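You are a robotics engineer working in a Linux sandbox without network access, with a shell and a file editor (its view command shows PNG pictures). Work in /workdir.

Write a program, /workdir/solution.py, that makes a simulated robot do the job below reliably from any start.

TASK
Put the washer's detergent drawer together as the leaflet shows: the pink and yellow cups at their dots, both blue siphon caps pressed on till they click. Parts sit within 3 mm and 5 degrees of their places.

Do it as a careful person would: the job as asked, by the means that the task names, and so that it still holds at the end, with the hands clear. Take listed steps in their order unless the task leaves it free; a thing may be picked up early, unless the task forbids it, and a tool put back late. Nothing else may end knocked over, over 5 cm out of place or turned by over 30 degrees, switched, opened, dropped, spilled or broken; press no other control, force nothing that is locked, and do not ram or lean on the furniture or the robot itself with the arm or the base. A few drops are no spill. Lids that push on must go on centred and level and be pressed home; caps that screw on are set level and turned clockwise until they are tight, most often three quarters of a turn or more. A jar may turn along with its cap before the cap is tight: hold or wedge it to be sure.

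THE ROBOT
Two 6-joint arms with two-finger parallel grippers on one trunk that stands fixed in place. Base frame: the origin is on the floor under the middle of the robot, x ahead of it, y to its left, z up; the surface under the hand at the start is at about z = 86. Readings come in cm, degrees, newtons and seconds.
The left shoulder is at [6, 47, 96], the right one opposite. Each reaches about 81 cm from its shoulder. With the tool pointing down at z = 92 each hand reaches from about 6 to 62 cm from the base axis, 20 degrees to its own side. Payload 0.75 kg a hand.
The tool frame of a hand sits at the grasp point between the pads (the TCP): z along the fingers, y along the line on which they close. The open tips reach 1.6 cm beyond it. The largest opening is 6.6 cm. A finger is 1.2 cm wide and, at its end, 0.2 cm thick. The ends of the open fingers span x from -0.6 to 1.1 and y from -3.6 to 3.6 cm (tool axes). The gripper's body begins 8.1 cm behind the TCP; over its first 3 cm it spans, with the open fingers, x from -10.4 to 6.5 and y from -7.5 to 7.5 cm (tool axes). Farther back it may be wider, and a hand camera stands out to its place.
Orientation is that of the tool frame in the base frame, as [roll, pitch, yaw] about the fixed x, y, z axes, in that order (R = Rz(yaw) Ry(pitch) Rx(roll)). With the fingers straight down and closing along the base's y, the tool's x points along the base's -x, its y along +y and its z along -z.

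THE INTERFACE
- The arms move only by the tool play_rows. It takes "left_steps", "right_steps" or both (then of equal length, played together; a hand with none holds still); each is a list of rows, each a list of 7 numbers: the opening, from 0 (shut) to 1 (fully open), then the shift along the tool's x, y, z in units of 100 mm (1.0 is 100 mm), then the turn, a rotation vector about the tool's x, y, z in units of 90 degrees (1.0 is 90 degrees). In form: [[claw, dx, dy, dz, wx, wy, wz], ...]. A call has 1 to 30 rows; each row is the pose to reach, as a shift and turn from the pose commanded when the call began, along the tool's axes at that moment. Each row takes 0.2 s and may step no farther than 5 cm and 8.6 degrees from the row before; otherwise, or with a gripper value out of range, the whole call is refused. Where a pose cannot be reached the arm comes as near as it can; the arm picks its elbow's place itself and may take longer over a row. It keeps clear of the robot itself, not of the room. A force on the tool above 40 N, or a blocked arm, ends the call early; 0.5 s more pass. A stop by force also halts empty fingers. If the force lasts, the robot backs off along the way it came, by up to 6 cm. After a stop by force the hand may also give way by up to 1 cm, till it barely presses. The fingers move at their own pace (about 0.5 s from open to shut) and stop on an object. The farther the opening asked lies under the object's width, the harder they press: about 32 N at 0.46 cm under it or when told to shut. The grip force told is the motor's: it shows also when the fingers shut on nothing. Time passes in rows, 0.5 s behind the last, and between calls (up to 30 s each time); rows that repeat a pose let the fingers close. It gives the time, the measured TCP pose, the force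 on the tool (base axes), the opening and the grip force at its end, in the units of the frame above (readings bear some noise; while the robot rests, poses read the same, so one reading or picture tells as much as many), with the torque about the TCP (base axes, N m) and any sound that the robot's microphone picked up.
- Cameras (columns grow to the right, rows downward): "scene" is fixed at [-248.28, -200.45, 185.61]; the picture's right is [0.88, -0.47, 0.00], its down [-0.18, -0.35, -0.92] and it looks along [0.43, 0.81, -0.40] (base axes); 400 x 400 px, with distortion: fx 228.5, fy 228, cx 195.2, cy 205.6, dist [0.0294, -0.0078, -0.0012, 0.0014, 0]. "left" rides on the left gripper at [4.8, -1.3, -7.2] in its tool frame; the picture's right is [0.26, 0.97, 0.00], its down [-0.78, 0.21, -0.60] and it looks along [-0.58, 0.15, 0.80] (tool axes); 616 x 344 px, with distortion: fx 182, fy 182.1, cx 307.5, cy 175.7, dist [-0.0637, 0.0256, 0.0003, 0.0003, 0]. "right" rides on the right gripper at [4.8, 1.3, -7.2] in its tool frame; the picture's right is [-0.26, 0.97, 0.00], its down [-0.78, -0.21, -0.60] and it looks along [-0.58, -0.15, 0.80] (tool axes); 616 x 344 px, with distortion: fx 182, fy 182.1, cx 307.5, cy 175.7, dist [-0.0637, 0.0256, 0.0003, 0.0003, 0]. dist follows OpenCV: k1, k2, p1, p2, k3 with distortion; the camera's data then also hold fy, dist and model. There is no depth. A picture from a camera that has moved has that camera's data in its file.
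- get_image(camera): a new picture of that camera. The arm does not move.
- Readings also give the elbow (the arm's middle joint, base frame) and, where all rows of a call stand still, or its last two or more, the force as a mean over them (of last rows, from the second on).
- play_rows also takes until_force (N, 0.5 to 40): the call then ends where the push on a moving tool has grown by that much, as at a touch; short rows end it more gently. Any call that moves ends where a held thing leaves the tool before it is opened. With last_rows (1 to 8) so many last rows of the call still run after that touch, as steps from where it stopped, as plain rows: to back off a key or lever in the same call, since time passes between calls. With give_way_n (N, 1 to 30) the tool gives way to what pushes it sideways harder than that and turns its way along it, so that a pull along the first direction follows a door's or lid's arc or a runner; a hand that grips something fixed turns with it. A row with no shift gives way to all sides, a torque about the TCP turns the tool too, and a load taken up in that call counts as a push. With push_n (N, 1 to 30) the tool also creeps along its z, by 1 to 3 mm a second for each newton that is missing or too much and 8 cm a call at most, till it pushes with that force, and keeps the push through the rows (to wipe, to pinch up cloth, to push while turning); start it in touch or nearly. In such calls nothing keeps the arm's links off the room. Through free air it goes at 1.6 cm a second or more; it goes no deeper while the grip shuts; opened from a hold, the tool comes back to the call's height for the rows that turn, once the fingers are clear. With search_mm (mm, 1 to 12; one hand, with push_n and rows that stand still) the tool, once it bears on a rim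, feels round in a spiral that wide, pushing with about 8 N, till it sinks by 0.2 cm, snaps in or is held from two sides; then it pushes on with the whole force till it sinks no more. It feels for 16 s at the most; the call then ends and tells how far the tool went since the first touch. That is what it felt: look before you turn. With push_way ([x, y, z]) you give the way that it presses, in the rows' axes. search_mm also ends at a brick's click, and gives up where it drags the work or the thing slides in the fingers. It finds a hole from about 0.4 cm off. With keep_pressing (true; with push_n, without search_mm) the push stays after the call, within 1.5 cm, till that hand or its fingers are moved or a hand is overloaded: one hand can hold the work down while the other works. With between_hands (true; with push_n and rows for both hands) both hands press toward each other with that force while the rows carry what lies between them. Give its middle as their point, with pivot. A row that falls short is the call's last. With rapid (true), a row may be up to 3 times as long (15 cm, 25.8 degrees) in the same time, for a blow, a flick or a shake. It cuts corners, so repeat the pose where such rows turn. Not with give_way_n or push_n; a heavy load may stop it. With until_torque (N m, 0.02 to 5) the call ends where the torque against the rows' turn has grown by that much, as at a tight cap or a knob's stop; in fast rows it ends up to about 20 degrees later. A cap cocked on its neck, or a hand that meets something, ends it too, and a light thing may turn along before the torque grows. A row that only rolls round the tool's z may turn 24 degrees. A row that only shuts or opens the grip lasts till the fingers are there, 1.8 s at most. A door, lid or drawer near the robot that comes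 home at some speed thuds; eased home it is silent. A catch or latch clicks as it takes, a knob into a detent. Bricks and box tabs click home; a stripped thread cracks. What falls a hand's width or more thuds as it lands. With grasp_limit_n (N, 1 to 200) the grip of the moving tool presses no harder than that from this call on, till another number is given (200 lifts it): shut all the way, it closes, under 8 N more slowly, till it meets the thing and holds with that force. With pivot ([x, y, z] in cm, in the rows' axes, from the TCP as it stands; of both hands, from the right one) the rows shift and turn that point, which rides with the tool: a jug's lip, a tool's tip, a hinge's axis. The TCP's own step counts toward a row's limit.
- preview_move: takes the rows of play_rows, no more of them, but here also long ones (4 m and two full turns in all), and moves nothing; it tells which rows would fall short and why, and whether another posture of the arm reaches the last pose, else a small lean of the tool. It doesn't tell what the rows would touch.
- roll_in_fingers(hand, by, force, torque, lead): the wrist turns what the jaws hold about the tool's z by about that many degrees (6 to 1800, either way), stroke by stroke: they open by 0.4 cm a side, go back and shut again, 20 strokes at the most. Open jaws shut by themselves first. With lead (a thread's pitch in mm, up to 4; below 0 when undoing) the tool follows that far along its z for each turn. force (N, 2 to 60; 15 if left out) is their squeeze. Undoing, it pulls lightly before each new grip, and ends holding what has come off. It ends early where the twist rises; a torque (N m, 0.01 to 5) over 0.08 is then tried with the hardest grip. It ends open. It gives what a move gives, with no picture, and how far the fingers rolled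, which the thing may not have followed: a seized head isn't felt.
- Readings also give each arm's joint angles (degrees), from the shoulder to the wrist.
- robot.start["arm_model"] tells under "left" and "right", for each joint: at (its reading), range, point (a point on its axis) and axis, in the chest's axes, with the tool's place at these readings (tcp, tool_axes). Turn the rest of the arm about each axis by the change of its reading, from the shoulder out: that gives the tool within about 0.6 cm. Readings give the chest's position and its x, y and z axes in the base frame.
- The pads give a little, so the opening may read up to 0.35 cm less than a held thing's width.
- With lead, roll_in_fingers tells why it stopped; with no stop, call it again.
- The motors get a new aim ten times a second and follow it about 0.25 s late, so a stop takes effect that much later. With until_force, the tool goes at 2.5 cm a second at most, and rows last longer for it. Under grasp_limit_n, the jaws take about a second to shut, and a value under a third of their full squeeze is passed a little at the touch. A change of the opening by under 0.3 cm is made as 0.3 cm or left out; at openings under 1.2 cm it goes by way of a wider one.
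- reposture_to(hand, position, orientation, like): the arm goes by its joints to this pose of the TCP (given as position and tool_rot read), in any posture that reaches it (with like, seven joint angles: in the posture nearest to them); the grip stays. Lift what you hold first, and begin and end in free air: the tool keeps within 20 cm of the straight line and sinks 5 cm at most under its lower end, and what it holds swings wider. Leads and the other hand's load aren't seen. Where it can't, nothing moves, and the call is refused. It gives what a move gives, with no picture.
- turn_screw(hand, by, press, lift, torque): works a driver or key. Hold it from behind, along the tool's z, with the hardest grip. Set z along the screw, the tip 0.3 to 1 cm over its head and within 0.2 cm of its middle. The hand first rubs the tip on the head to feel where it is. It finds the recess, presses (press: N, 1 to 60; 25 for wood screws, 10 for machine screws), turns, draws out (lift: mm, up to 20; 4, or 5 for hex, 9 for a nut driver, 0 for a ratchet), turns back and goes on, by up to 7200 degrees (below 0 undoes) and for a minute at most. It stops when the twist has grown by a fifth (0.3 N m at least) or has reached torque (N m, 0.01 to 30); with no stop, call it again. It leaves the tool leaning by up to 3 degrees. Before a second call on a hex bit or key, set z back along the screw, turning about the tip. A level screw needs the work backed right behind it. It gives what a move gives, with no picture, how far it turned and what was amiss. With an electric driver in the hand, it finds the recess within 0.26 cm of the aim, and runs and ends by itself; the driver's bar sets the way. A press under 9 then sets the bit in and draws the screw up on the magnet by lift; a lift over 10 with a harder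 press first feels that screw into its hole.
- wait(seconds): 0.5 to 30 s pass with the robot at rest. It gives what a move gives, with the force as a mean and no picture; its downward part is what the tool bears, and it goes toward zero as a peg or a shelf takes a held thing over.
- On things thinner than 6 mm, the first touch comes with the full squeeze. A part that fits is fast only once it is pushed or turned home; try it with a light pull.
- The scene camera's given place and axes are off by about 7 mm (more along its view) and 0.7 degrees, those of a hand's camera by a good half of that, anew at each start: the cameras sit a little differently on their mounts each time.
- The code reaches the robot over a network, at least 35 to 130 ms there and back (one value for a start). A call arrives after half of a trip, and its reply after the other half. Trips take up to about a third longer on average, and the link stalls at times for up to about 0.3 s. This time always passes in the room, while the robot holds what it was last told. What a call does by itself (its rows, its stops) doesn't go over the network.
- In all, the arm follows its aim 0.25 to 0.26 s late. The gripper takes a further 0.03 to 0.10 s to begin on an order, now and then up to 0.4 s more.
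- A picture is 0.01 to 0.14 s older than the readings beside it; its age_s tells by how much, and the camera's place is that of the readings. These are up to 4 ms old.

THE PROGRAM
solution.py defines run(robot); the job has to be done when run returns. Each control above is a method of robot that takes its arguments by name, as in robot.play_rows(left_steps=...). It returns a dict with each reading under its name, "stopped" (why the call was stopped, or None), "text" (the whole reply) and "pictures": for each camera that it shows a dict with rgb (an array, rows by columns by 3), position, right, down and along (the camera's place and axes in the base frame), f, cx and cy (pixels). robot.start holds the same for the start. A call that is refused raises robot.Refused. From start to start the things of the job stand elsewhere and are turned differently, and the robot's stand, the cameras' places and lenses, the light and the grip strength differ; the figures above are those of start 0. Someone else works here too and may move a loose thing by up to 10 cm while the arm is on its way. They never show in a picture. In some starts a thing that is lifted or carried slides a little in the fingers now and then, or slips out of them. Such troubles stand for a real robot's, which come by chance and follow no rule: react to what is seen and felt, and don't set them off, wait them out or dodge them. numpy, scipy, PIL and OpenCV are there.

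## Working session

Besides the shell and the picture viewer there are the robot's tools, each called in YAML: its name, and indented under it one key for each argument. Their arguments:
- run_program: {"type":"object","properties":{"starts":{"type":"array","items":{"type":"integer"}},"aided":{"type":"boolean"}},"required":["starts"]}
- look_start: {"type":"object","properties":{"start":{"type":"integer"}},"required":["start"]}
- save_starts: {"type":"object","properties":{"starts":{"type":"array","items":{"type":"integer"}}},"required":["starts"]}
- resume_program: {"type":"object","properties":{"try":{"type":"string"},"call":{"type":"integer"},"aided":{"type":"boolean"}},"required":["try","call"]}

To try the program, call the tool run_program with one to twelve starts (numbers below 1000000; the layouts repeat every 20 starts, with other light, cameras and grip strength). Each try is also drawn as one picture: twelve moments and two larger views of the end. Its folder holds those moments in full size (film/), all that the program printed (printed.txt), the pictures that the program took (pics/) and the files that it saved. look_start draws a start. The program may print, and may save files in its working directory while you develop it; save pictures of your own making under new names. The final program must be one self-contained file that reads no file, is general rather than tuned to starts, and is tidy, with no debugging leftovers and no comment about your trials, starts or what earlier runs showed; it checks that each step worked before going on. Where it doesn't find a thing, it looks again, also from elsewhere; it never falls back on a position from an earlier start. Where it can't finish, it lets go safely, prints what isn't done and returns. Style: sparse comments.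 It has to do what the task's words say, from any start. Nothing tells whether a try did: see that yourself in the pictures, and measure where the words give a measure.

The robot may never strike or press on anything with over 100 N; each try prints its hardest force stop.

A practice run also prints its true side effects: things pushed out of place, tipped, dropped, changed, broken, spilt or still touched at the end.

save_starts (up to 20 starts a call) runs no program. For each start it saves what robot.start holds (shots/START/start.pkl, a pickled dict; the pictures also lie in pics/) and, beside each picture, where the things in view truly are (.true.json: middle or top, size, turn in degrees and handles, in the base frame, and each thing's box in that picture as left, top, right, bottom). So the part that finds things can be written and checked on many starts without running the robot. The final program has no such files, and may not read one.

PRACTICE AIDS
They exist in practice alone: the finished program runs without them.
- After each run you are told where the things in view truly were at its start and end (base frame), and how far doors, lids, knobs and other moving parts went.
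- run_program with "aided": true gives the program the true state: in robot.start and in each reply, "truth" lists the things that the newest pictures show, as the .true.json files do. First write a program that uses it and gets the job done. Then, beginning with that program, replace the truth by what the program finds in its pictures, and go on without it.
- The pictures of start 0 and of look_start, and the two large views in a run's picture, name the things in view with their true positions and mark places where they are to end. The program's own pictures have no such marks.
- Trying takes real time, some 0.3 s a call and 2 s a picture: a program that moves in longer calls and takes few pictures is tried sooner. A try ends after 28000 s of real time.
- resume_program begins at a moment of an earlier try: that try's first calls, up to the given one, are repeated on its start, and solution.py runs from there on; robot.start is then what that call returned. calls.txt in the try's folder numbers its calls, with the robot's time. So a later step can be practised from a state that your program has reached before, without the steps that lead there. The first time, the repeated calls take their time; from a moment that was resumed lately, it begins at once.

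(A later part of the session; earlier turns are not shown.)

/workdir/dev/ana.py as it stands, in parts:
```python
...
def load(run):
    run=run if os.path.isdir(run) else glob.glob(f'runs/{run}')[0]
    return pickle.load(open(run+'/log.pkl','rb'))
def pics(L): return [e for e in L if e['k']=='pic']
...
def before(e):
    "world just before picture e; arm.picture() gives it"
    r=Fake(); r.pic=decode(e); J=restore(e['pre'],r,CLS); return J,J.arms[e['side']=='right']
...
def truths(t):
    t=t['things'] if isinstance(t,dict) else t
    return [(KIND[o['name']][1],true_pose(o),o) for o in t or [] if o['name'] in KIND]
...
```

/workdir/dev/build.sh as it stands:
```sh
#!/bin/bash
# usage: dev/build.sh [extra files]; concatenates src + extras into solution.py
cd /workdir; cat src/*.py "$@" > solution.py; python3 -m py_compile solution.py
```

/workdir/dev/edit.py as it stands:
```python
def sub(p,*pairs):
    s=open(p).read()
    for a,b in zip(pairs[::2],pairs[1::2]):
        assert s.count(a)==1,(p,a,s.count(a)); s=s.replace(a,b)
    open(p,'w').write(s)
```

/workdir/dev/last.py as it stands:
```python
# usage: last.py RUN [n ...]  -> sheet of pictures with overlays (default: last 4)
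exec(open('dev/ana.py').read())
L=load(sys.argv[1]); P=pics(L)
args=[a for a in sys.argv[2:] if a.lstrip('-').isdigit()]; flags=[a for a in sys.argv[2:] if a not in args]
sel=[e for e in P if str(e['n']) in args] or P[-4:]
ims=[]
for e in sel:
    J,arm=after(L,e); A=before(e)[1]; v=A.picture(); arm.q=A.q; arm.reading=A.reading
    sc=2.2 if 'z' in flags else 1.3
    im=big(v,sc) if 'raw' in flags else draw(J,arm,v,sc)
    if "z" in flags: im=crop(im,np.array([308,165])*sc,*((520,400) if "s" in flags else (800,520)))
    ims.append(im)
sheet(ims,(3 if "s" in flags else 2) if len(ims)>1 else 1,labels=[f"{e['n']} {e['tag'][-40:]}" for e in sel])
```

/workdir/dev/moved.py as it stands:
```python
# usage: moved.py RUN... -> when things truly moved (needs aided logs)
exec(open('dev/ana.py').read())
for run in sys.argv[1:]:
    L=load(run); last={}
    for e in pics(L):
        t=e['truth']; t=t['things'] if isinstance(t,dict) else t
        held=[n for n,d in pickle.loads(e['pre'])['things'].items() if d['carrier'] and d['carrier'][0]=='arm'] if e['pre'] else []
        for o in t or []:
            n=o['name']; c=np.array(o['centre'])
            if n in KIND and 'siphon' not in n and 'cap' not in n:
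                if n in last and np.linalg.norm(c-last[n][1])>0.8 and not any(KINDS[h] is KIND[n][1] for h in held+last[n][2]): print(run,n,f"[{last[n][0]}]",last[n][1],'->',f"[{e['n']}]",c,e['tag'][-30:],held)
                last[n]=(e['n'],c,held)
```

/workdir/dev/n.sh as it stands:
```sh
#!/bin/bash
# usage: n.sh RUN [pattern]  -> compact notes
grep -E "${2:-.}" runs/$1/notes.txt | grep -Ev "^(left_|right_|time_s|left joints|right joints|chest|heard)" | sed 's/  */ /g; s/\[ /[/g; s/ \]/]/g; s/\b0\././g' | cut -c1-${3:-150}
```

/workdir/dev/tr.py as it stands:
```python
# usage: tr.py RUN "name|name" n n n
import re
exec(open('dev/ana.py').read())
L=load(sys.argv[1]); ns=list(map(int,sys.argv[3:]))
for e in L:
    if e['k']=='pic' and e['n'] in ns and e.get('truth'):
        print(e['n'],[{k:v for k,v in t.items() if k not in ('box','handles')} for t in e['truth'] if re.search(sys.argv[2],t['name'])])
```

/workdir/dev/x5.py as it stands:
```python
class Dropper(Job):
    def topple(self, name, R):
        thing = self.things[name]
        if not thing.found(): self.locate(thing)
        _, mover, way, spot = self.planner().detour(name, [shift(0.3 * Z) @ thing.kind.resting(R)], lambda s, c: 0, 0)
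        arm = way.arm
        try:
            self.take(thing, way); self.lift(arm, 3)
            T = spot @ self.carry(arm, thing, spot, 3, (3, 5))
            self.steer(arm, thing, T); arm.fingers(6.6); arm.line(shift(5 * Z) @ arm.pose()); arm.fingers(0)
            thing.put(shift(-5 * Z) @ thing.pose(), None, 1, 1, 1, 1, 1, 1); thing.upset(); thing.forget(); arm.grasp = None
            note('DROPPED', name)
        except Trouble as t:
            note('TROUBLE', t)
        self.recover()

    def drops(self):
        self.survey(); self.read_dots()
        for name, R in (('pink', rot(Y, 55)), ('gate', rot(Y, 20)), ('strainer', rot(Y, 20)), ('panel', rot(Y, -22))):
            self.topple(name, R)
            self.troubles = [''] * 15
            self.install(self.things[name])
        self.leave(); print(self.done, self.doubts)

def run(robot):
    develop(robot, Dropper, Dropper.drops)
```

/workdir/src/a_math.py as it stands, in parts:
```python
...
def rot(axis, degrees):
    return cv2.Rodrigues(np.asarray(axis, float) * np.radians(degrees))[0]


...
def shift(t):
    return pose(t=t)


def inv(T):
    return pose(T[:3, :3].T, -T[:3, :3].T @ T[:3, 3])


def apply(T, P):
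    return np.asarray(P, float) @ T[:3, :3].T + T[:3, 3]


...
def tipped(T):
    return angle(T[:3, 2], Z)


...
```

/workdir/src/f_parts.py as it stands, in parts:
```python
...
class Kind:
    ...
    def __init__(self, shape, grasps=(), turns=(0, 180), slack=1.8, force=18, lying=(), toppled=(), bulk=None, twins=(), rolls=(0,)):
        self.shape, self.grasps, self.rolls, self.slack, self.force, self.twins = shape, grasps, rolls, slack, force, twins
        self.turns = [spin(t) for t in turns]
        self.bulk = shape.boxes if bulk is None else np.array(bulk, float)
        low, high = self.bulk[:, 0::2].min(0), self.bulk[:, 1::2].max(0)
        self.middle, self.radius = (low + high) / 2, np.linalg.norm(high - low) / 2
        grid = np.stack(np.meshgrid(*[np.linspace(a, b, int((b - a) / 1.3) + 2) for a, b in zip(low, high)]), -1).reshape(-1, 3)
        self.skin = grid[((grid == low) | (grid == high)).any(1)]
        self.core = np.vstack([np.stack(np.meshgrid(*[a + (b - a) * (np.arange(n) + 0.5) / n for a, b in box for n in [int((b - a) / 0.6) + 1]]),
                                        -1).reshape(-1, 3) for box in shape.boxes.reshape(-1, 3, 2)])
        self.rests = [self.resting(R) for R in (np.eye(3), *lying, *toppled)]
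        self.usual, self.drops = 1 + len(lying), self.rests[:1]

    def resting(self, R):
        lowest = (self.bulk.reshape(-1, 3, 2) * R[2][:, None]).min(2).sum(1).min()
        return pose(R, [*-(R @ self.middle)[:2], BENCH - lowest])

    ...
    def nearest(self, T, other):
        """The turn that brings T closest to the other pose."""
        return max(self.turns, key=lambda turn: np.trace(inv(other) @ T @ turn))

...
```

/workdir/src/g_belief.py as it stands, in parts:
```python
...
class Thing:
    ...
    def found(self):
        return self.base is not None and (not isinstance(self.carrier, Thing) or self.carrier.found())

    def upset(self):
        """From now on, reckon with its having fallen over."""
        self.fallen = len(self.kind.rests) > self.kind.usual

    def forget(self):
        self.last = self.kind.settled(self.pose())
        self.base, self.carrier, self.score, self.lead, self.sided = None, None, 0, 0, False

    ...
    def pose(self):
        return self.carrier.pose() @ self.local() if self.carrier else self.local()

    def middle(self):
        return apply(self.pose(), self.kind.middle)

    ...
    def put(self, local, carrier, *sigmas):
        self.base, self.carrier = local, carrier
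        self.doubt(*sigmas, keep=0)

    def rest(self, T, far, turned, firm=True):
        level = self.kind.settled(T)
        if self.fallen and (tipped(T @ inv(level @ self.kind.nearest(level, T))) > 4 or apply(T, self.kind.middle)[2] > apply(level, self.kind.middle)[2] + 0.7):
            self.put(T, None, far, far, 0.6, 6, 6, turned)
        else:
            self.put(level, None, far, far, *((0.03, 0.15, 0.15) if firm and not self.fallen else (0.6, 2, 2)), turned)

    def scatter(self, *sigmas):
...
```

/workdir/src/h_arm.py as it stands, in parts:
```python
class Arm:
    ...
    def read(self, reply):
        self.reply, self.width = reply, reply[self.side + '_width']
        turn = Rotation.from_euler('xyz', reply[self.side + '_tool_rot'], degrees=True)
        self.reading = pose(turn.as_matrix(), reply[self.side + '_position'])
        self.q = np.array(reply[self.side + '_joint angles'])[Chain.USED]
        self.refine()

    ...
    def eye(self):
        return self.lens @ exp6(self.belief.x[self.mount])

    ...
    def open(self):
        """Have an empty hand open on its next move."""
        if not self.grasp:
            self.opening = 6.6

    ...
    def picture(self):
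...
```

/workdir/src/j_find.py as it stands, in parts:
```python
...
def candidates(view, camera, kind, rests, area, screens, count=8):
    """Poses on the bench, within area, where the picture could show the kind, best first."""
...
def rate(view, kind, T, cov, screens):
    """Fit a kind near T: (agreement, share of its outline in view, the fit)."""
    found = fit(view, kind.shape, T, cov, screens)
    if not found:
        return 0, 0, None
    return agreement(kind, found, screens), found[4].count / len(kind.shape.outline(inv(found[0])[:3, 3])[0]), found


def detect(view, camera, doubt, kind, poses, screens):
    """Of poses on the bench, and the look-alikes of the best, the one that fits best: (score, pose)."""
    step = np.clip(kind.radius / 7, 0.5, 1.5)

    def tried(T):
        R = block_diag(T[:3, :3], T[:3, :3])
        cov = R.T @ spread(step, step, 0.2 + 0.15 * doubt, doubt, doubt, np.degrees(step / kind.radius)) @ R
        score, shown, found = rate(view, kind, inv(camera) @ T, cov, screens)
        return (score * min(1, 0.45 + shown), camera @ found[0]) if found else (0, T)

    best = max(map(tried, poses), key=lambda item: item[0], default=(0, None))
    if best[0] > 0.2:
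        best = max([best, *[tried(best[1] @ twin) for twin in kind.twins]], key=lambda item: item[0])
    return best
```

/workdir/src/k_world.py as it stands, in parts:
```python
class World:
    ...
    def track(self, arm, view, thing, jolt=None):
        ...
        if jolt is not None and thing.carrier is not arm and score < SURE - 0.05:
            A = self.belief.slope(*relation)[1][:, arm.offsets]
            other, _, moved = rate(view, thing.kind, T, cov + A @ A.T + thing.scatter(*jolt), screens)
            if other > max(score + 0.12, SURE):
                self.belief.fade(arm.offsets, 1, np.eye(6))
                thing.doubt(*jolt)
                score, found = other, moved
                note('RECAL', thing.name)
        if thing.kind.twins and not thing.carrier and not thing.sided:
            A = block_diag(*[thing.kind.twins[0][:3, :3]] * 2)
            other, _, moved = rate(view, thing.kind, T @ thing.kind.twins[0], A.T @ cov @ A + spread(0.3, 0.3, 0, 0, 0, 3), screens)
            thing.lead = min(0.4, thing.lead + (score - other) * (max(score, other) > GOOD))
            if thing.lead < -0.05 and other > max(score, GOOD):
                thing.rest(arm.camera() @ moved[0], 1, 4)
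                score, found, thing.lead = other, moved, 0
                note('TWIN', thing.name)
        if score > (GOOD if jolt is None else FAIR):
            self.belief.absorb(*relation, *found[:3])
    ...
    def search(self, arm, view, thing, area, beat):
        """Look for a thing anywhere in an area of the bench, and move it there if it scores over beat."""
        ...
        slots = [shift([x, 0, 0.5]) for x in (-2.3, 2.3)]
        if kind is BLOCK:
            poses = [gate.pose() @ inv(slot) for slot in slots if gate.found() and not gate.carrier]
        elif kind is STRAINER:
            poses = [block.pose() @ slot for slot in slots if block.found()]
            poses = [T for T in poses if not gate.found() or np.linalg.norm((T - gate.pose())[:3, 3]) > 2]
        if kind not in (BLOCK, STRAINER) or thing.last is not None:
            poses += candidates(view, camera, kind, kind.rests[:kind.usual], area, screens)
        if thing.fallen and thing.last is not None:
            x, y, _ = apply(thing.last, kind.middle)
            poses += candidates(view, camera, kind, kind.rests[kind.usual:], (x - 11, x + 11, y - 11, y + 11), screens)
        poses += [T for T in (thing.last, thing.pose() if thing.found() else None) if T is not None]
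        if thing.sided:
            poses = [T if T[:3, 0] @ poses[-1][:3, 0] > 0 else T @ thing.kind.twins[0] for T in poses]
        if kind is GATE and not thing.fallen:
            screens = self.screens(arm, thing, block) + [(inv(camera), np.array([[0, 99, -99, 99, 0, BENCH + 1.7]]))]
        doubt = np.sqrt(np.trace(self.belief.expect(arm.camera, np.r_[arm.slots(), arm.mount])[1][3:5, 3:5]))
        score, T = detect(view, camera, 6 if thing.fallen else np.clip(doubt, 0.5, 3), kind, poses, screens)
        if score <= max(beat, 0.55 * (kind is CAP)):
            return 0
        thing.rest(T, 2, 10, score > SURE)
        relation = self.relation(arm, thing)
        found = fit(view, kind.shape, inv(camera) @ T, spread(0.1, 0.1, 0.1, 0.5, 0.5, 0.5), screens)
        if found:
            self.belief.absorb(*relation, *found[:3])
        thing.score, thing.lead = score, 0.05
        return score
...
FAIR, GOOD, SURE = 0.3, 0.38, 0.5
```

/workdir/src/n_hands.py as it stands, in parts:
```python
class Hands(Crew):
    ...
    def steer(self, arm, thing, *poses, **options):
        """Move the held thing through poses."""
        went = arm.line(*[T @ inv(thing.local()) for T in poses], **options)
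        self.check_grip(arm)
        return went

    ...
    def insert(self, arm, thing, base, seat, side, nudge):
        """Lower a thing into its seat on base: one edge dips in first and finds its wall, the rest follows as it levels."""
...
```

View /workdir/dev/v.png

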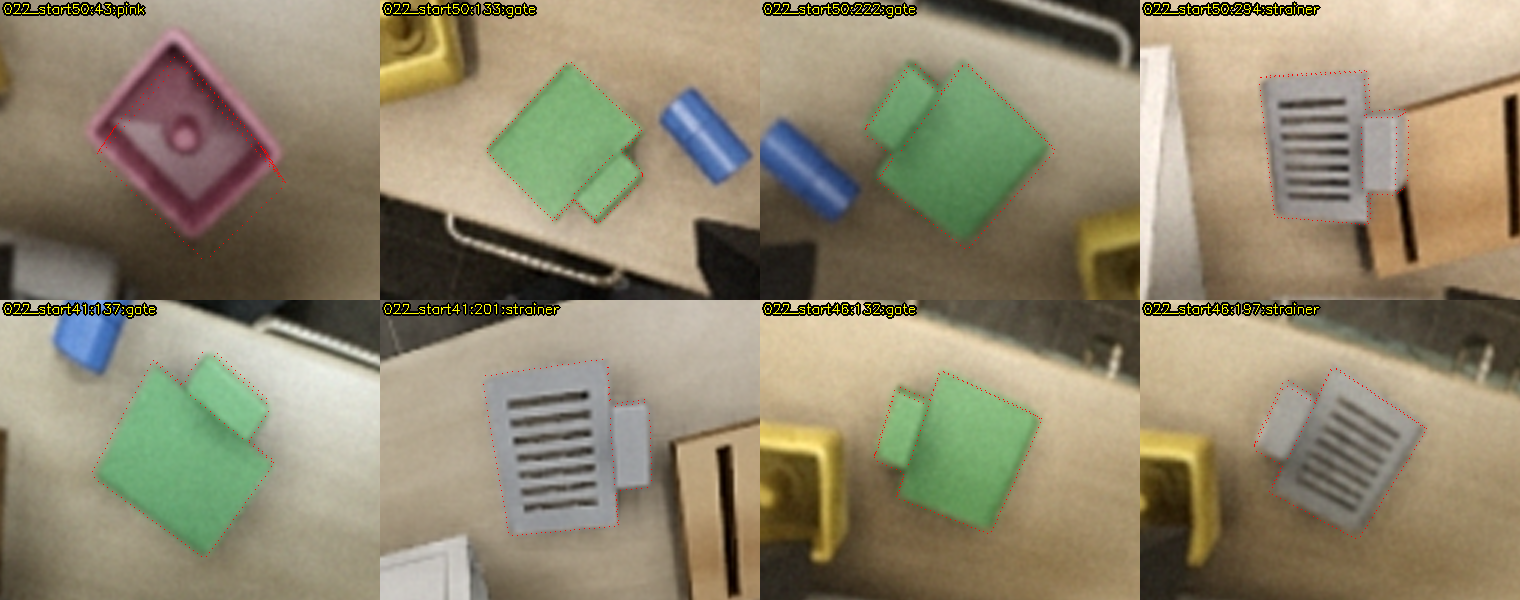

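```bash
cd /workdir; export OMP_NUM_THREADS=1; cat > /tmp/e4.py <<'E'
import sys; sys.path.insert(0,'dev')
from edit import sub
sub('src/g_belief.py','''            self.put(level, None, far, far, *((0.03, 0.15, 0.15) if firm and not self.fallen else (0.6, 2, 2)), turned)
''','''            self.put(level, None, far, far, *((0.03, 2, 2) if self.fallen else (0.03, 0.15, 0.15) if firm else (0.6, 2, 2)), turned)
''','''        if self.fallen and (tipped(T @ inv(level @ self.kind.nearest(level, T))) > 4 or apply(T, self.kind.middle)[2] > apply(level, self.kind.middle)[2] + 0.7):
''','''        lean, rise = tipped(T @ inv(level @ self.kind.nearest(level, T))), apply(T - level, self.kind.middle)[2]
        if self.fallen and self.kind.leans and (lean > 4 or rise > 0.7):
''')
sub('src/f_parts.py','''        self.usual, self.drops = 1 + len(lying), self.rests[:1]
''','''        self.usual, self.drops, self.leans = 1 + len(lying), self.rests[:1], (high - low).min() < 2.5
''')
sub('src/j_find.py','''def detect(view, camera, doubt, kind, poses, screens):
    """Of poses on the bench, and the look-alikes of the best, the one that fits best: (score, pose)."""
''','''def detect(view, camera, doubt, kind, poses, screens):
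    """Of poses on the bench, and the look-alikes of the best, the one that fits best: (score, pose, length of edge explained)."""
''','''        return (score * min(1, 0.45 + shown), camera @ found[0]) if found else (0, T)

    best = max(map(tried, poses), key=lambda item: item[0], default=(0, None))
    if best[0] > 0.2:
        best = max([best, *[tried(best[1] @ twin) for twin in kind.twins]], key=lambda item: item[0])
''','''        if not found:
            return 0, T, 0
        return score * min(1, 0.45 + shown), camera @ found[0], found[4].weight @ (found[4].met - 0.25)

    best = max(map(tried, poses), key=first, default=(0, None, 0))
    if best[0] > 0.2:
        best = max([best, *[tried(best[1] @ twin) for twin in kind.twins if tipped(best[1] @ twin @ inv(best[1])) < 30]], key=first)
''')
sub('src/k_world.py','''        if thing.fallen and thing.last is not None:
            x, y, _ = apply(thing.last, kind.middle)
            poses += candidates(view, camera, kind, kind.rests[kind.usual:], (x - 11, x + 11, y - 11, y + 11), screens)
''','','''        score, T = detect(view, camera, 6 if thing.fallen else np.clip(doubt, 0.5, 3), kind, poses, screens)
''','''        doubt, groups = 6 if thing.fallen and kind.leans else np.clip(doubt, 0.5, 3), [poses]
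        if thing.fallen and thing.last is not None:
            x, y, _ = apply(thing.last, kind.middle)
            groups += [candidates(view, camera, kind, [rest], (x - 11, x + 11, y - 11, y + 11), screens, 5) for rest in kind.rests[kind.usual:]]
        options = [detect(view, camera, doubt, kind, group, screens) for group in groups]
        note('OPTIONS', thing.name, *[np.array([o[0], o[2]]) for o in options if thing.fallen])
        score, T, _ = max(options, key=lambda option: (option[0] > GOOD, option[2]))
''','''        if thing.kind.twins and not thing.carrier and not thing.sided:
''','''        if thing.kind.twins and not thing.carrier and not thing.sided and tipped(thing.pose()) < 30:
''')
E
python /tmp/e4.py; cat > dev/r4.py <<'E'
exec(open('dev/ana.py').read())
def note(*a): print('   ',*[np.round(x,2) if isinstance(x,np.ndarray) else x for x in a])
for a in sys.argv[1:]:
    run,n,name=a.split(':'); L=load(run); e=next(x for x in pics(L) if x['n']==int(n))
    J,arm=before(e); t=J.things[name]; t.upset()
    if t.found(): t.forget()
    v=arm.picture(); s=J.search(arm,v,t,J.WORK,GOOD); o=[o for k,S,o in truths(e['truth']) if k is t.kind]
    print(a,round(s,2),s and (t.middle().round(1),round(tipped(t.pose()))),[(x['centre'],x.get('tilt')) for x in o])
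E
python dev/r4.py 022_start50:43:pink 022_start41:44:pink 022_start46:40:pink 022_start41:89:pink 022_start41:91:pink 022_start41:63:pink 022_start46:58:pink 022_start46:80:pink 022_start50:133:gate 022_start50:294:strainer 021_start41:41:gate 021_start46:36:gate 021_start43:72:panel 021_start50:73:panel 021_start44:78:panel 021_start46:68:panel 021_start41:58:strainer 2>&1 | tail -40
```

```text
    OPTIONS pink [  0.7  127.38] [ 0.75 82.14] [ 0.6  74.26] [  0.73 105.46]
022_start50:43:pink 0.7 (array([31.3, 25.3, 87.7]), 2) [([31.6, 25.0, 87.7], 0)]
    OPTIONS pink [  0.79 116.35] [ 0.73 74.53] [ 0.68 80.31] [  0.73 104.27]
022_start41:44:pink 0.79 (array([37.6, 41.7, 87.7]), 2) [([38.0, 42.2, 87.7], 0)]
    OPTIONS pink [  0.83 124.17] [ 0.76 71.67] [ 0.66 68.84] [  0.87 123.6 ]
022_start46:40:pink 0.83 (array([43.1, 23.9, 87.7]), 1) [([42.8, 23.8, 87.7], 0)]
    OPTIONS pink [ 0.44 54.63] [ 0.59 69.31] [ 0.56 69.83] [  0.74 110.05]
022_start41:89:pink 0.74 (array([33.9, 46.8, 87.7]), 179) []
    OPTIONS pink [ 0.45 82.47] [ 0.44 57.47] [ 0.42 51.32] [  0.69 113.95]
022_start41:91:pink 0.69 (array([33.9, 46.9, 87.7]), 179) []
    OPTIONS pink [ 0.71 93.99] [ 0.81 75.64] [ 0.66 67.3 ] [ 0.52 67.84]
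022_start41:63:pink 0.71 (array([32.2, 45. , 88.8]), 91) [([32.5, 45.1, 88.8], 90)]
    OPTIONS pink [ 0.71 95.1 ] [ 0.57 64.85] [ 0.72 95.21] [ 0.4  49.73]
022_start46:58:pink 0.72 (array([34.8, 20.5, 88.3]), 88) [([34.7, 20.3, 88.3], 90)]
    OPTIONS pink [ 0.45 76.79] [ 0.6  79.74] [ 0.51 72.11] [  0.69 126.28]
022_start46:80:pink 0.69 (array([34.7, 22.7, 87.7]), 179) []
    OPTIONS gate [0.31 8.37] [ 0.6  56.42]
022_start50:133:gate 0.6 (array([27.8,  6.5, 86.5]), 82) [([27.5, 6.2, 86.5], 83)]
    OPTIONS strainer [ 0.47 27.13] [ 0.63 64.09]
022_start50:294:strainer 0.63 (array([ 29.4, -16.8,  87.6]), 61) [([29.8, -16.8, 87.5], 60)]
    OPTIONS gate [ 0.68 56.18] [ 0.35 11.83]
021_start41:41:gate 0.68 (array([31.5,  2.8, 89.5]), 6) [([32.2, 2.7, 89.4], 8)]
    OPTIONS gate [ 0.6  39.74] [0.23 8.18]
021_start46:36:gate 0.6 (array([ 34.3, -18.3,  89.1]), 4) [([34.2, -18.4, 89.5], 3)]
    OPTIONS panel [ 0.47 68.64] [ 0.48 76.6 ] [ 0.6  75.75]
021_start43:72:panel 0.48 (array([40. , -3.7, 88.7]), 81) [([41.6, -3.9, 87.9], 81)]
    OPTIONS panel [ 0.43 49.11] [ 0.51 68.3 ] [ 0.6  75.48]
021_start50:73:panel 0.6 (array([ 41.9, -12.7,  88. ]), 76) [([42.3, -12.7, 87.9], 76)]
    OPTIONS panel [  0.63 106.76] [ 0.26 39.43] [ 0.34 26.2 ]
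021_start44:78:panel 0.63 (array([41.8, -2. , 89.5]), 2) [([41.4, -2.7, 89.5], 0)]
    OPTIONS panel [ 0.72 58.36] [ 0.28 30.48] [ 0.35 36.48]
021_start46:68:panel 0.72 (array([ 42.3, -17.8,  89.5]), 2) [([42.3, -17.7, 89.5], 0)]
    OPTIONS strainer [ 0.46 31.99] [0.17 5.97]
021_start41:58:strainer 0.46 (array([30.9, -2.5, 89.4]), 8) [([31.9, -2.6, 89.4], 8)]
```

```bash
cd /workdir; export OMP_NUM_THREADS=1; cat > /tmp/e5.py <<'E'
import sys; sys.path.insert(0,'dev')
from edit import sub
sub('src/k_world.py','''        score, T, _ = max(options, key=lambda option: (option[0] > GOOD, option[2]))
''','''        score, T, _ = max(options, key=lambda option: option[0] * option[2] * (1.25 if option is options[0] else 1))
''')
sub('dev/x5.py','''[shift(0.3 * Z) @ thing.kind.resting(R)]''','''[shift(0.3 * Z) @ thing.kind.resting(R if name != 'panel' else np.eye(3))]''',
'''            self.steer(arm, thing, T); arm''','''            if name == 'panel': T = shift(0.6 * Z) @ T @ pose(R)
            self.steer(arm, thing, T); arm''',"(('pink', rot(Y, 55)), ('gate', rot(Y, 20)), ('strainer', rot(Y, 20)), ('panel', rot(Y, -22)))","(('pink', rot(Y, 75)), ('panel', rot(Y, -20)))")
E
python /tmp/e5.py; dev/build.sh dev/harness.py dev/x5.py
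```

```text
(no output)
```

run_program:
  starts: [41,46,50]
  aided: true

```text
start 41: the program ran to its end; ended at 1320 s after 388 calls; force stops 0; side effects: none; picture: runs/023_start41/film.png
truly, at the start (base frame, cm): detergent drawer shell middle [42.5, 22.5, 88.6], turned -95.0 degrees; softener cup middle [40.3, 40.2, 87.7], turned -72.0 degrees; bleach cup middle [28.8, 28.1, 87.7], turned -85.0 degrees; liquid gate middle [32.0, 2.3, 89.4], turned -91.0 degrees; strainer plate middle [31.9, -2.3, 89.4], turned -91.0 degrees; cup cover middle [45.2, 0.8, 87.2], turned -95.0 degrees; front panel middle [38.3, -3.4, 89.5], turned 0.0 degrees; siphon cap middle [26.4, 14.9, 86.9], turned -122.0 degrees; siphon cap middle [24.1, 7.1, 86.9], turned -16.0 degrees; drying block middle [32.0, 0.0, 86.8], turned -91.0 degrees; detergent drawer leaflet middle [39.1, -34.0, 99.3], turned -91.0 degrees; battery tester middle [57.0, 9.0, 87.9], turned -90.0 degrees; bath thermometer middle [55.0, 40.6, 86.8], turned -90.0 degrees; brush head middle [68.8, 30.0, 107.5], turned to -0.0 degrees (shut 0.0, open 360.0); denture middle [58.8, 22.2, 86.7], turned -75.0 degrees; wet hairbrush middle [56.0, -20.1, 87.6], turned -84.0 degrees
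truly, at the end (base frame, cm): detergent drawer shell middle [38.9, 21.6, 88.6], turned -109.0 degrees; softener cup middle [43.6, 26.5, 88.1], turned -109.0 degrees; bleach cup middle [28.8, 28.1, 87.7], turned -85.0 degrees; liquid gate middle [32.0, 2.4, 89.4], turned -90.0 degrees; strainer plate middle [31.9, -2.2, 89.4], turned -90.0 degrees; cup cover middle [45.2, 0.8, 87.2], turned -95.0 degrees; front panel middle [28.7, -9.4, 87.2], turned -111.0 degrees; siphon cap middle [26.4, 14.9, 86.9], turned -122.0 degrees; siphon cap middle [24.1, 7.1, 86.9], turned -16.0 degrees; detergent drawer leaflet middle [39.1, -34.0, 99.3], turned -91.0 degrees; bath thermometer middle [55.0, 40.6, 86.8], turned -90.0 degrees; water jug middle [59.3, 55.5, 94.0], turned -149.0 degrees
truly, parts that move: brush head turns from 0 (shut) to 360 (open) degrees: -0 at the start, -0 to -0 on the way, -0 at the end; thermometer button slides from 0 (shut) to 4 (open) mm: -0 at the start, -0 to -0 on the way, -0 at the end; top middle right bench drawer slides from 0 (shut) to 368 (open) mm: 0 at the start, 0 to 0 on the way, 0 at the end; toothbrush button slides from 0 (shut) to 4 (open) mm: -0 at the start, -0 to -0 on the way, -0 at the end; top middle left bench drawer slides from 0 (shut) to 368 (open) mm: 0 at the start, 0 to 0 on the way, 0 at the end; top right bench drawer slides from 0 (shut) to 368 (open) mm: 0 at the start, 0 to 0 on the way, 0 at the end
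['pink'] {}

start 46: the program ran to its end; ended at 344 s after 185 calls; force stops 0; side effects: none; picture: runs/023_start46/film.png
truly, at the start (base frame, cm): detergent drawer shell middle [47.1, 7.8, 88.6], turned -86.0 degrees; softener cup middle [45.7, 24.7, 87.7], turned -101.0 degrees; bleach cup middle [35.8, 6.5, 87.7], turned 9.0 degrees; liquid gate middle [34.0, -18.1, 89.4], turned -79.0 degrees; strainer plate middle [34.9, -22.6, 89.4], turned -79.0 degrees; cup cover middle [51.0, -14.7, 87.2], turned -89.0 degrees; front panel middle [42.9, -15.9, 89.5], turned -11.0 degrees; siphon cap middle [37.6, -6.6, 86.9], turned 92.0 degrees; siphon cap middle [31.9, -3.9, 86.9], turned 62.0 degrees; drying block middle [34.5, -20.3, 86.8], turned -79.0 degrees; bath thermometer middle [60.0, 25.6, 86.8], turned -90.0 degrees; denture middle [63.8, 7.2, 86.7], turned -75.0 degrees; top middle right bench drawer middle [49.0, 3.4, 71.1], slid to 0.0 (shut 0.0, open 36.8); battery tester middle [62.0, -6.0, 87.9], turned -90.0 degrees; detergent drawer leaflet middle [42.7, -49.0, 99.3], turned -90.0 degrees
truly, at the end (base frame, cm): detergent drawer shell middle [46.9, 8.0, 88.6], turned -85.0 degrees; softener cup middle [49.2, 14.3, 88.1], turned -85.0 degrees; bleach cup middle [37.8, 5.4, 87.7], turned -6.0 degrees; liquid gate middle [34.0, -18.1, 89.4], turned -79.0 degrees; strainer plate middle [34.8, -22.6, 89.4], turned -79.0 degrees; cup cover middle [51.0, -14.7, 87.2], turned -89.0 degrees; front panel middle [31.2, 11.6, 87.2], turned 178.0 degrees; siphon cap middle [37.6, -6.6, 86.9], turned 92.0 degrees; siphon cap middle [31.9, -3.9, 86.9], turned 62.0 degrees; detergent drawer leaflet middle [42.7, -49.0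, 99.3], turned -90.0 degrees; drying block middle [34.4, -20.3, 86.8], turned -79.0 degrees
truly, parts that move: top middle right bench drawer slides from 0 (shut) to 368 (open) mm: 0 at the start, 0 to 0 on the way, 0 at the end; thermometer button slides from 0 (shut) to 4 (open) mm: -0 at the start, -0 to -0 on the way, -0 at the end; toothbrush button slides from 0 (shut) to 4 (open) mm: -0 at the start, -0 to -0 on the way, -0 at the end; top middle left bench drawer slides from 0 (shut) to 368 (open) mm: 0 at the start, 0 to 0 on the way, 0 at the end; brush head turns from 0 (shut) to 360 (open) degrees: -0 at the start, -0 to -0 on the way, -0 at the end; top right bench drawer slides from 0 (shut) to 368 (open) mm: 0 at the start, 0 to 0 on the way, 0 at the end; next dose button slides from 0 (shut) to 4 (open) mm: -0 at the start, -0 to -0 on the way, -0 at the end
['pink'] {}

start 50: the program ran to its end; ended at 637 s after 262 calls; force stops 0; side effects: none; picture: runs/023_start50/film.png
truly, at the start (base frame, cm): detergent drawer shell middle [43.7, 13.0, 88.6], turned -89.0 degrees; softener cup middle [32.7, 25.6, 87.7], turned -83.0 degrees; bleach cup middle [30.5, 14.9, 87.7], turned -61.0 degrees; liquid gate middle [30.4, -9.1, 89.4], turned -74.0 degrees; strainer plate middle [31.7, -13.5, 89.4], turned -74.0 degrees; cup cover middle [46.0, -11.0, 87.2], turned -87.0 degrees; front panel middle [38.2, -12.6, 89.5], turned -1.0 degrees; siphon cap middle [29.3, 2.2, 86.9], turned -30.0 degrees; siphon cap middle [32.3, -3.1, 86.9], turned -162.0 degrees; drying block middle [31.1, -11.3, 86.8], turned -74.0 degrees; bath thermometer middle [55.0, 30.6, 86.8], turned -90.0 degrees; denture middle [58.8, 12.2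, 86.7], turned -75.0 degrees; battery tester middle [57.0, -1.0, 87.9], turned -90.0 degrees; brush head middle [68.8, 20.0, 107.5], turned to -0.0 degrees (shut 0.0, open 360.0); detergent drawer leaflet middle [36.8, -43.6, 99.3], turned -87.0 degrees; top middle right bench drawer middle [44.0, 8.4, 71.1], slid to 0.0 (shut 0.0, open 36.8)
truly, at the end (base frame, cm): detergent drawer shell middle [42.8, 13.2, 88.6], turned -85.0 degrees; bleach cup middle [30.5, 15.0, 87.7], turned -61.0 degrees; liquid gate middle [30.0, -9.2, 89.4], turned -77.0 degrees; strainer plate middle [30.8, -13.7, 89.4], turned -77.0 degrees; front panel middle [36.5, -13.0, 89.4], turned 8.0 degrees; siphon cap middle [29.3, 2.2, 86.9], turned -30.0 degrees; siphon cap middle [32.3, -3.1, 86.9], turned -162.0 degrees; detergent drawer leaflet middle [36.8, -43.6, 99.3], turned -87.0 degrees; drying block middle [30.4, -11.4, 86.8], turned -77.0 degrees; water jug middle [58.6, 45.2, 94.0], turned -150.0 degrees; wet hairbrush middle [56.0, -30.1, 87.6], turned -84.0 degrees
truly, parts that move: brush head turns from 0 (shut) to 360 (open) degrees: -0 at the start, -0 to -0 on the way, -0 at the end; top middle right bench drawer slides from 0 (shut) to 368 (open) mm: 0 at the start, 0 to 0 on the way, 0 at the end; thermometer button slides from 0 (shut) to 4 (open) mm: -0 at the start, -0 to -0 on the way, -0 at the end; top middle left bench drawer slides from 0 (shut) to 368 (open) mm: 0 at the start, 0 to 0 on the way, 0 at the end; toothbrush button slides from 0 (shut) to 4 (open) mm: -0 at the start, -0 to -0 on the way, -0 at the end; top right bench drawer slides from 0 (shut) to 368 (open) mm: 0 at the start, 0 to 0 on the way, 0 at the end
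['pink'] {}
```

```bash
cd /workdir; for s in 41 46 50; do echo == $s; dev/n.sh 023_start$s "DROPPED|PLAN|SITS|TROUBLE|LOCATE|OPTIONS|width|GO .*\[0 0 0" 95 | sed 's/\[[^]]*\] \[[^]]*\] F.*//' | tr '\n' ';' | cut -c1-1700; echo; done
```

```text
== 41
[8] OPTIONS pink;[8] OPTIONS yellow;[8] OPTIONS cap 1;[8] OPTIONS cap 2;[8] OPTIONS gate;[8] OPTIONS block;[8] OPTIONS strainer;[8] OPTIONS leaflet;[8] OPTIONS shell;[8] OPTIONS panel;[8] OPTIONS cover;[10] OPTIONS pink;[10] OPTIONS yellow;[10] OPTIONS leaflet;[10] OPTIONS shell;[12] OPTIONS pink;[12] OPTIONS yellow;[12] OPTIONS shell;[15] OPTIONS pink;[15] OPTIONS yellow;[15] OPTIONS shell;[15] OPTIONS cover;[17] OPTIONS pink;[17] OPTIONS shell;[19] OPTIONS pink;[19] OPTIONS shell;[30] width 5.50 5.60 13.00;[37] DROPPED pink;[41] OPTIONS pink [.72 101.57] [.52 63.56] [.72 102.36] [.43 43.84];[41] LOCATE pink 0 .72;[41] PLAN pink pink 11.06 left 48 5.60 [38.67 43.67];[50] width 5.50 5.60 12.30;[60] PLAN pink pink .44 left 0 4.60 None;[67] width 4.54 4.60 12.60;[84] GO pink [0 0 0] miss ;[88] SITS pink .50 [.03 -.09 .02 -1.41 .37 -.19] .50;[96] width 1.37 1.40 22.20;[103] DROPPED panel;[107] OPTIONS panel [.36 21.99] [.58 79.82] [.5 50.9];[107] LOCATE panel 0 .58;[107] PLAN panel shell .00 left 0 .30 [40.71 21.99];[115] width .26 .30 22.10;[119] PLAN panel shell .00 left 0 .30 [40.03 22.95];[126] width .26 .30 21.80;[130] PLAN panel shell .00 left 0 .30 [39.45 22.8];[139] width .26 .30 22.10;[143] PLAN panel shell .00 left 0 .30 [39.25 30.74];[150] width .26 .30 21.60;[154] PLAN panel shell .00 left 0 .30 [36.88 17.97];[161] width .26 .30 21.60;[165] PLAN panel shell .00 left 0 .30 [38.67 25.28];[172] width .26 .30 22.20;[176] PLAN panel shell .00 left 0 .30 [39.64 22.99];[183] width .26 .30 21.80;[190] OPTIONS panel [.62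 99.24] [.62 99.48] [.67 89.83];[190] LOCATE panel 0 .62;[190] PLAN panel shell .00 left 0 .30 [39.33 22.75];[198] width .26 .30 22.30;[202] PLAN panel sh

== 46
[8] OPTIONS pink;[8] OPTIONS yellow;[8] OPTIONS cap 1;[8] OPTIONS cap 2;[8] OPTIONS gate;[8] OPTIONS block;[8] OPTIONS strainer;[8] OPTIONS leaflet;[8] OPTIONS shell;[8] OPTIONS panel;[8] OPTIONS cover;[10] OPTIONS gate;[10] OPTIONS block;[10] OPTIONS strainer;[10] OPTIONS leaflet;[10] OPTIONS shell;[15] OPTIONS cap 1;[29] width 5.47 5.60 13.70;[36] DROPPED pink;[40] OPTIONS pink [.75 99.83] [.53 62.25] [.75 100.03] [.5 66.9];[40] LOCATE pink 0 .75;[40] PLAN pink pink 10.39 left 48 5.60 [35.85 27.92];[49] width 5.47 5.60 13.60;[59] PLAN pink pink .74 left 10 4.60 None;[66] width 4.52 4.60 12.30;[81] GO pink [0 0 0] miss ;[85] SITS pink .54 [.01 .06 -.11 -.55 -.28 -.39] .53;[93] width 1.36 1.40 29.10;[99] DROPPED panel;[102] OPTIONS panel [.48 31.82] [.59 92.27] [.63 79.7];[102] LOCATE panel 0 .59;[102] PLAN panel panel 13.30 right -48 1.73 [27.95 11.33];[109] width 1.53 1.73 29.10;[119] TROUBLE the panel is not where it was;[123] OPTIONS panel;[123] LOCATE panel 0 .40;[126] OPTIONS panel;[126] LOCATE panel 1 .40;[129] OPTIONS panel;[129] LOCATE panel 2 .40;[129] PLAN panel panel .34 left 0 1.40 None;[141] width .00 1.40 20.90;[141] TROUBLE the grip on the panel missed;[143] PLAN panel panel 1.25 left 15 1.40 None;[150] width .00 1.40 22.90;[150] TROUBLE the grip on the panel missed;[152] PLAN panel panel 1.84 left 0 1.40 None;[156] TROUBLE the panel is not where it was;[160] OPTIONS panel [.35 42.73] [.31 12.6] [.31 22.08];[160] LOCATE panel 0 .00;[162] OPTIONS panel [.35 30.44] [.39 28.] [.42 27.11];[162] LOCATE panel 1 .00;[164] OPTIONS panel [.38 28.63] [.31 27.78] [.37 29.71];[164] LOCATE panel 2 .38;[164] PLAN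 panel panel 2.22 left -15 1.40 None;[168] TROUBLE the pan

== 50
[8] OPTIONS pink;[8] OPTIONS yellow;[8] OPTIONS cap 1;[8] OPTIONS cap 2;[8] OPTIONS gate;[8] OPTIONS block;[8] OPTIONS strainer;[8] OPTIONS leaflet;[8] OPTIONS shell;[8] OPTIONS panel;[8] OPTIONS cover;[33] width 5.50 5.60 11.30;[39] DROPPED pink;[43] OPTIONS pink [.81 94.28] [.58 62.55] [.81 94.86] [.47 45.69];[43] LOCATE pink 0 .81;[43] PLAN pink pink 6.05 left 90 5.60 [33. 26.01];[54] width 5.50 5.60 12.10;[63] PLAN pink pink 10.61 left 48 5.60 [32.4 26.38];[70] width 5.50 5.60 11.20;[80] PLAN pink pink .43 left 0 4.60 None;[88] width 4.53 4.60 13.00;[103] GO pink [0 0 0] miss ;[107] SITS pink .42 [.02 -.01 -.01 -.85 .41 .23] .42;[115] width 1.36 1.40 26.40;[121] DROPPED panel;[125] OPTIONS panel [.47 51.66] [.28 17.32] [.31 14.52];[125] LOCATE panel 0 .47;[127] OPTIONS panel [.46 24.75] [.21 20.18] [.35 34.22];[127] LOCATE panel 1 .47;[129] OPTIONS panel [.38 18.77] [.33 23.29] [.23 13.97];[129] LOCATE panel 2 .42;[129] PLAN panel panel 8.55 left 40 1.40 None;[132] TROUBLE the panel is not where it was;[135] OPTIONS panel [.59 52.69] [.4 66.87] [.43 47.94];[135] LOCATE panel 0 .59;[135] PLAN panel panel 1.41 left 25 1.40 None;[140] TROUBLE the panel is not where it was;[144] OPTIONS panel [.46 54.26] [.32 37.8] [.36 38.05];[144] LOCATE panel 0 .46;[148] OPTIONS panel [.48 53.97] [.27 14.73] [.33 24.67];[148] LOCATE panel 1 .46;[150] OPTIONS panel [.44 47.03] [.31 20.2] [.33 31.91];[150] LOCATE panel 2 .44;[150] PLAN panel shell .00 left 0 .30 [42.19 11.55];[160] width .26 .30 32.80;[164] PLAN panel shell .00 left 0 .30 [41.5 10.4];[171] width .26 .30 32.80;[175] PLAN panel shell .00 left 0 .30 [42.1 10.29];[182] width .26 .30 32.90;[186] PLAN panel shell .00 left 0 .3
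```

```bash
cd /workdir; export OMP_NUM_THREADS=1; sed -i "s/        note('OPTIONS', thing.name, \*\[np.array(\[o\[0\], o\[2\]\]) for o in options if thing.fallen\])/        thing.fallen and note('OPTIONS', thing.name, *[np.array([o[0], o[2]]) for o in options])/" src/k_world.py; python dev/last.py 023_start46 102 108 111 114 119 123 z s; python dev/moved.py 023_start41 2>&1 | grep -i jug | head -3 | cut -c1-200; python dev/tr.py 023_start46 panel 108 111 114 119 | cut -c1-200; python dev/tr.py 023_start50 panel 125 135 | cut -c1-200
```

```text
108 [{'name': 'front panel', 'centre': [41.4, -15.2, 87.2], 'size': [2.3, 14.0, 7.0], 'yaw': 116.0, 'tilt': 90, 'foot_top_z': [86.0, 88.3]}]
111 [{'name': 'front panel', 'centre': [41.3, -15.4, 89.9], 'size': [2.3, 14.0, 7.0], 'yaw': 39.0, 'tilt': 90, 'foot_top_z': [88.7, 91.1]}]
114 [{'name': 'front panel', 'centre': [27.6, 11.4, 92.3], 'size': [2.3, 14.0, 7.0], 'yaw': -179.0, 'tilt': 1, 'foot_top_z': [88.7, 95.9]}]
119 [{'name': 'front panel', 'centre': [31.2, 11.6, 87.2], 'size': [2.3, 14.0, 7.0], 'yaw': 178.0, 'tilt': 90, 'foot_top_z': [86.0, 88.3]}]
125 [{'name': 'front panel', 'centre': [36.5, -13.0, 89.4], 'size': [2.3, 14.0, 7.0], 'yaw': 8.0, 'tilt': 41, 'foot_top_z': [86.0, 92.8]}]
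135 [{'name': 'front panel', 'centre': [36.5, -13.0, 89.4], 'size': [2.3, 14.0, 7.0], 'yaw': 8.0, 'tilt': 41, 'foot_top_z': [86.0, 92.8]}]
```

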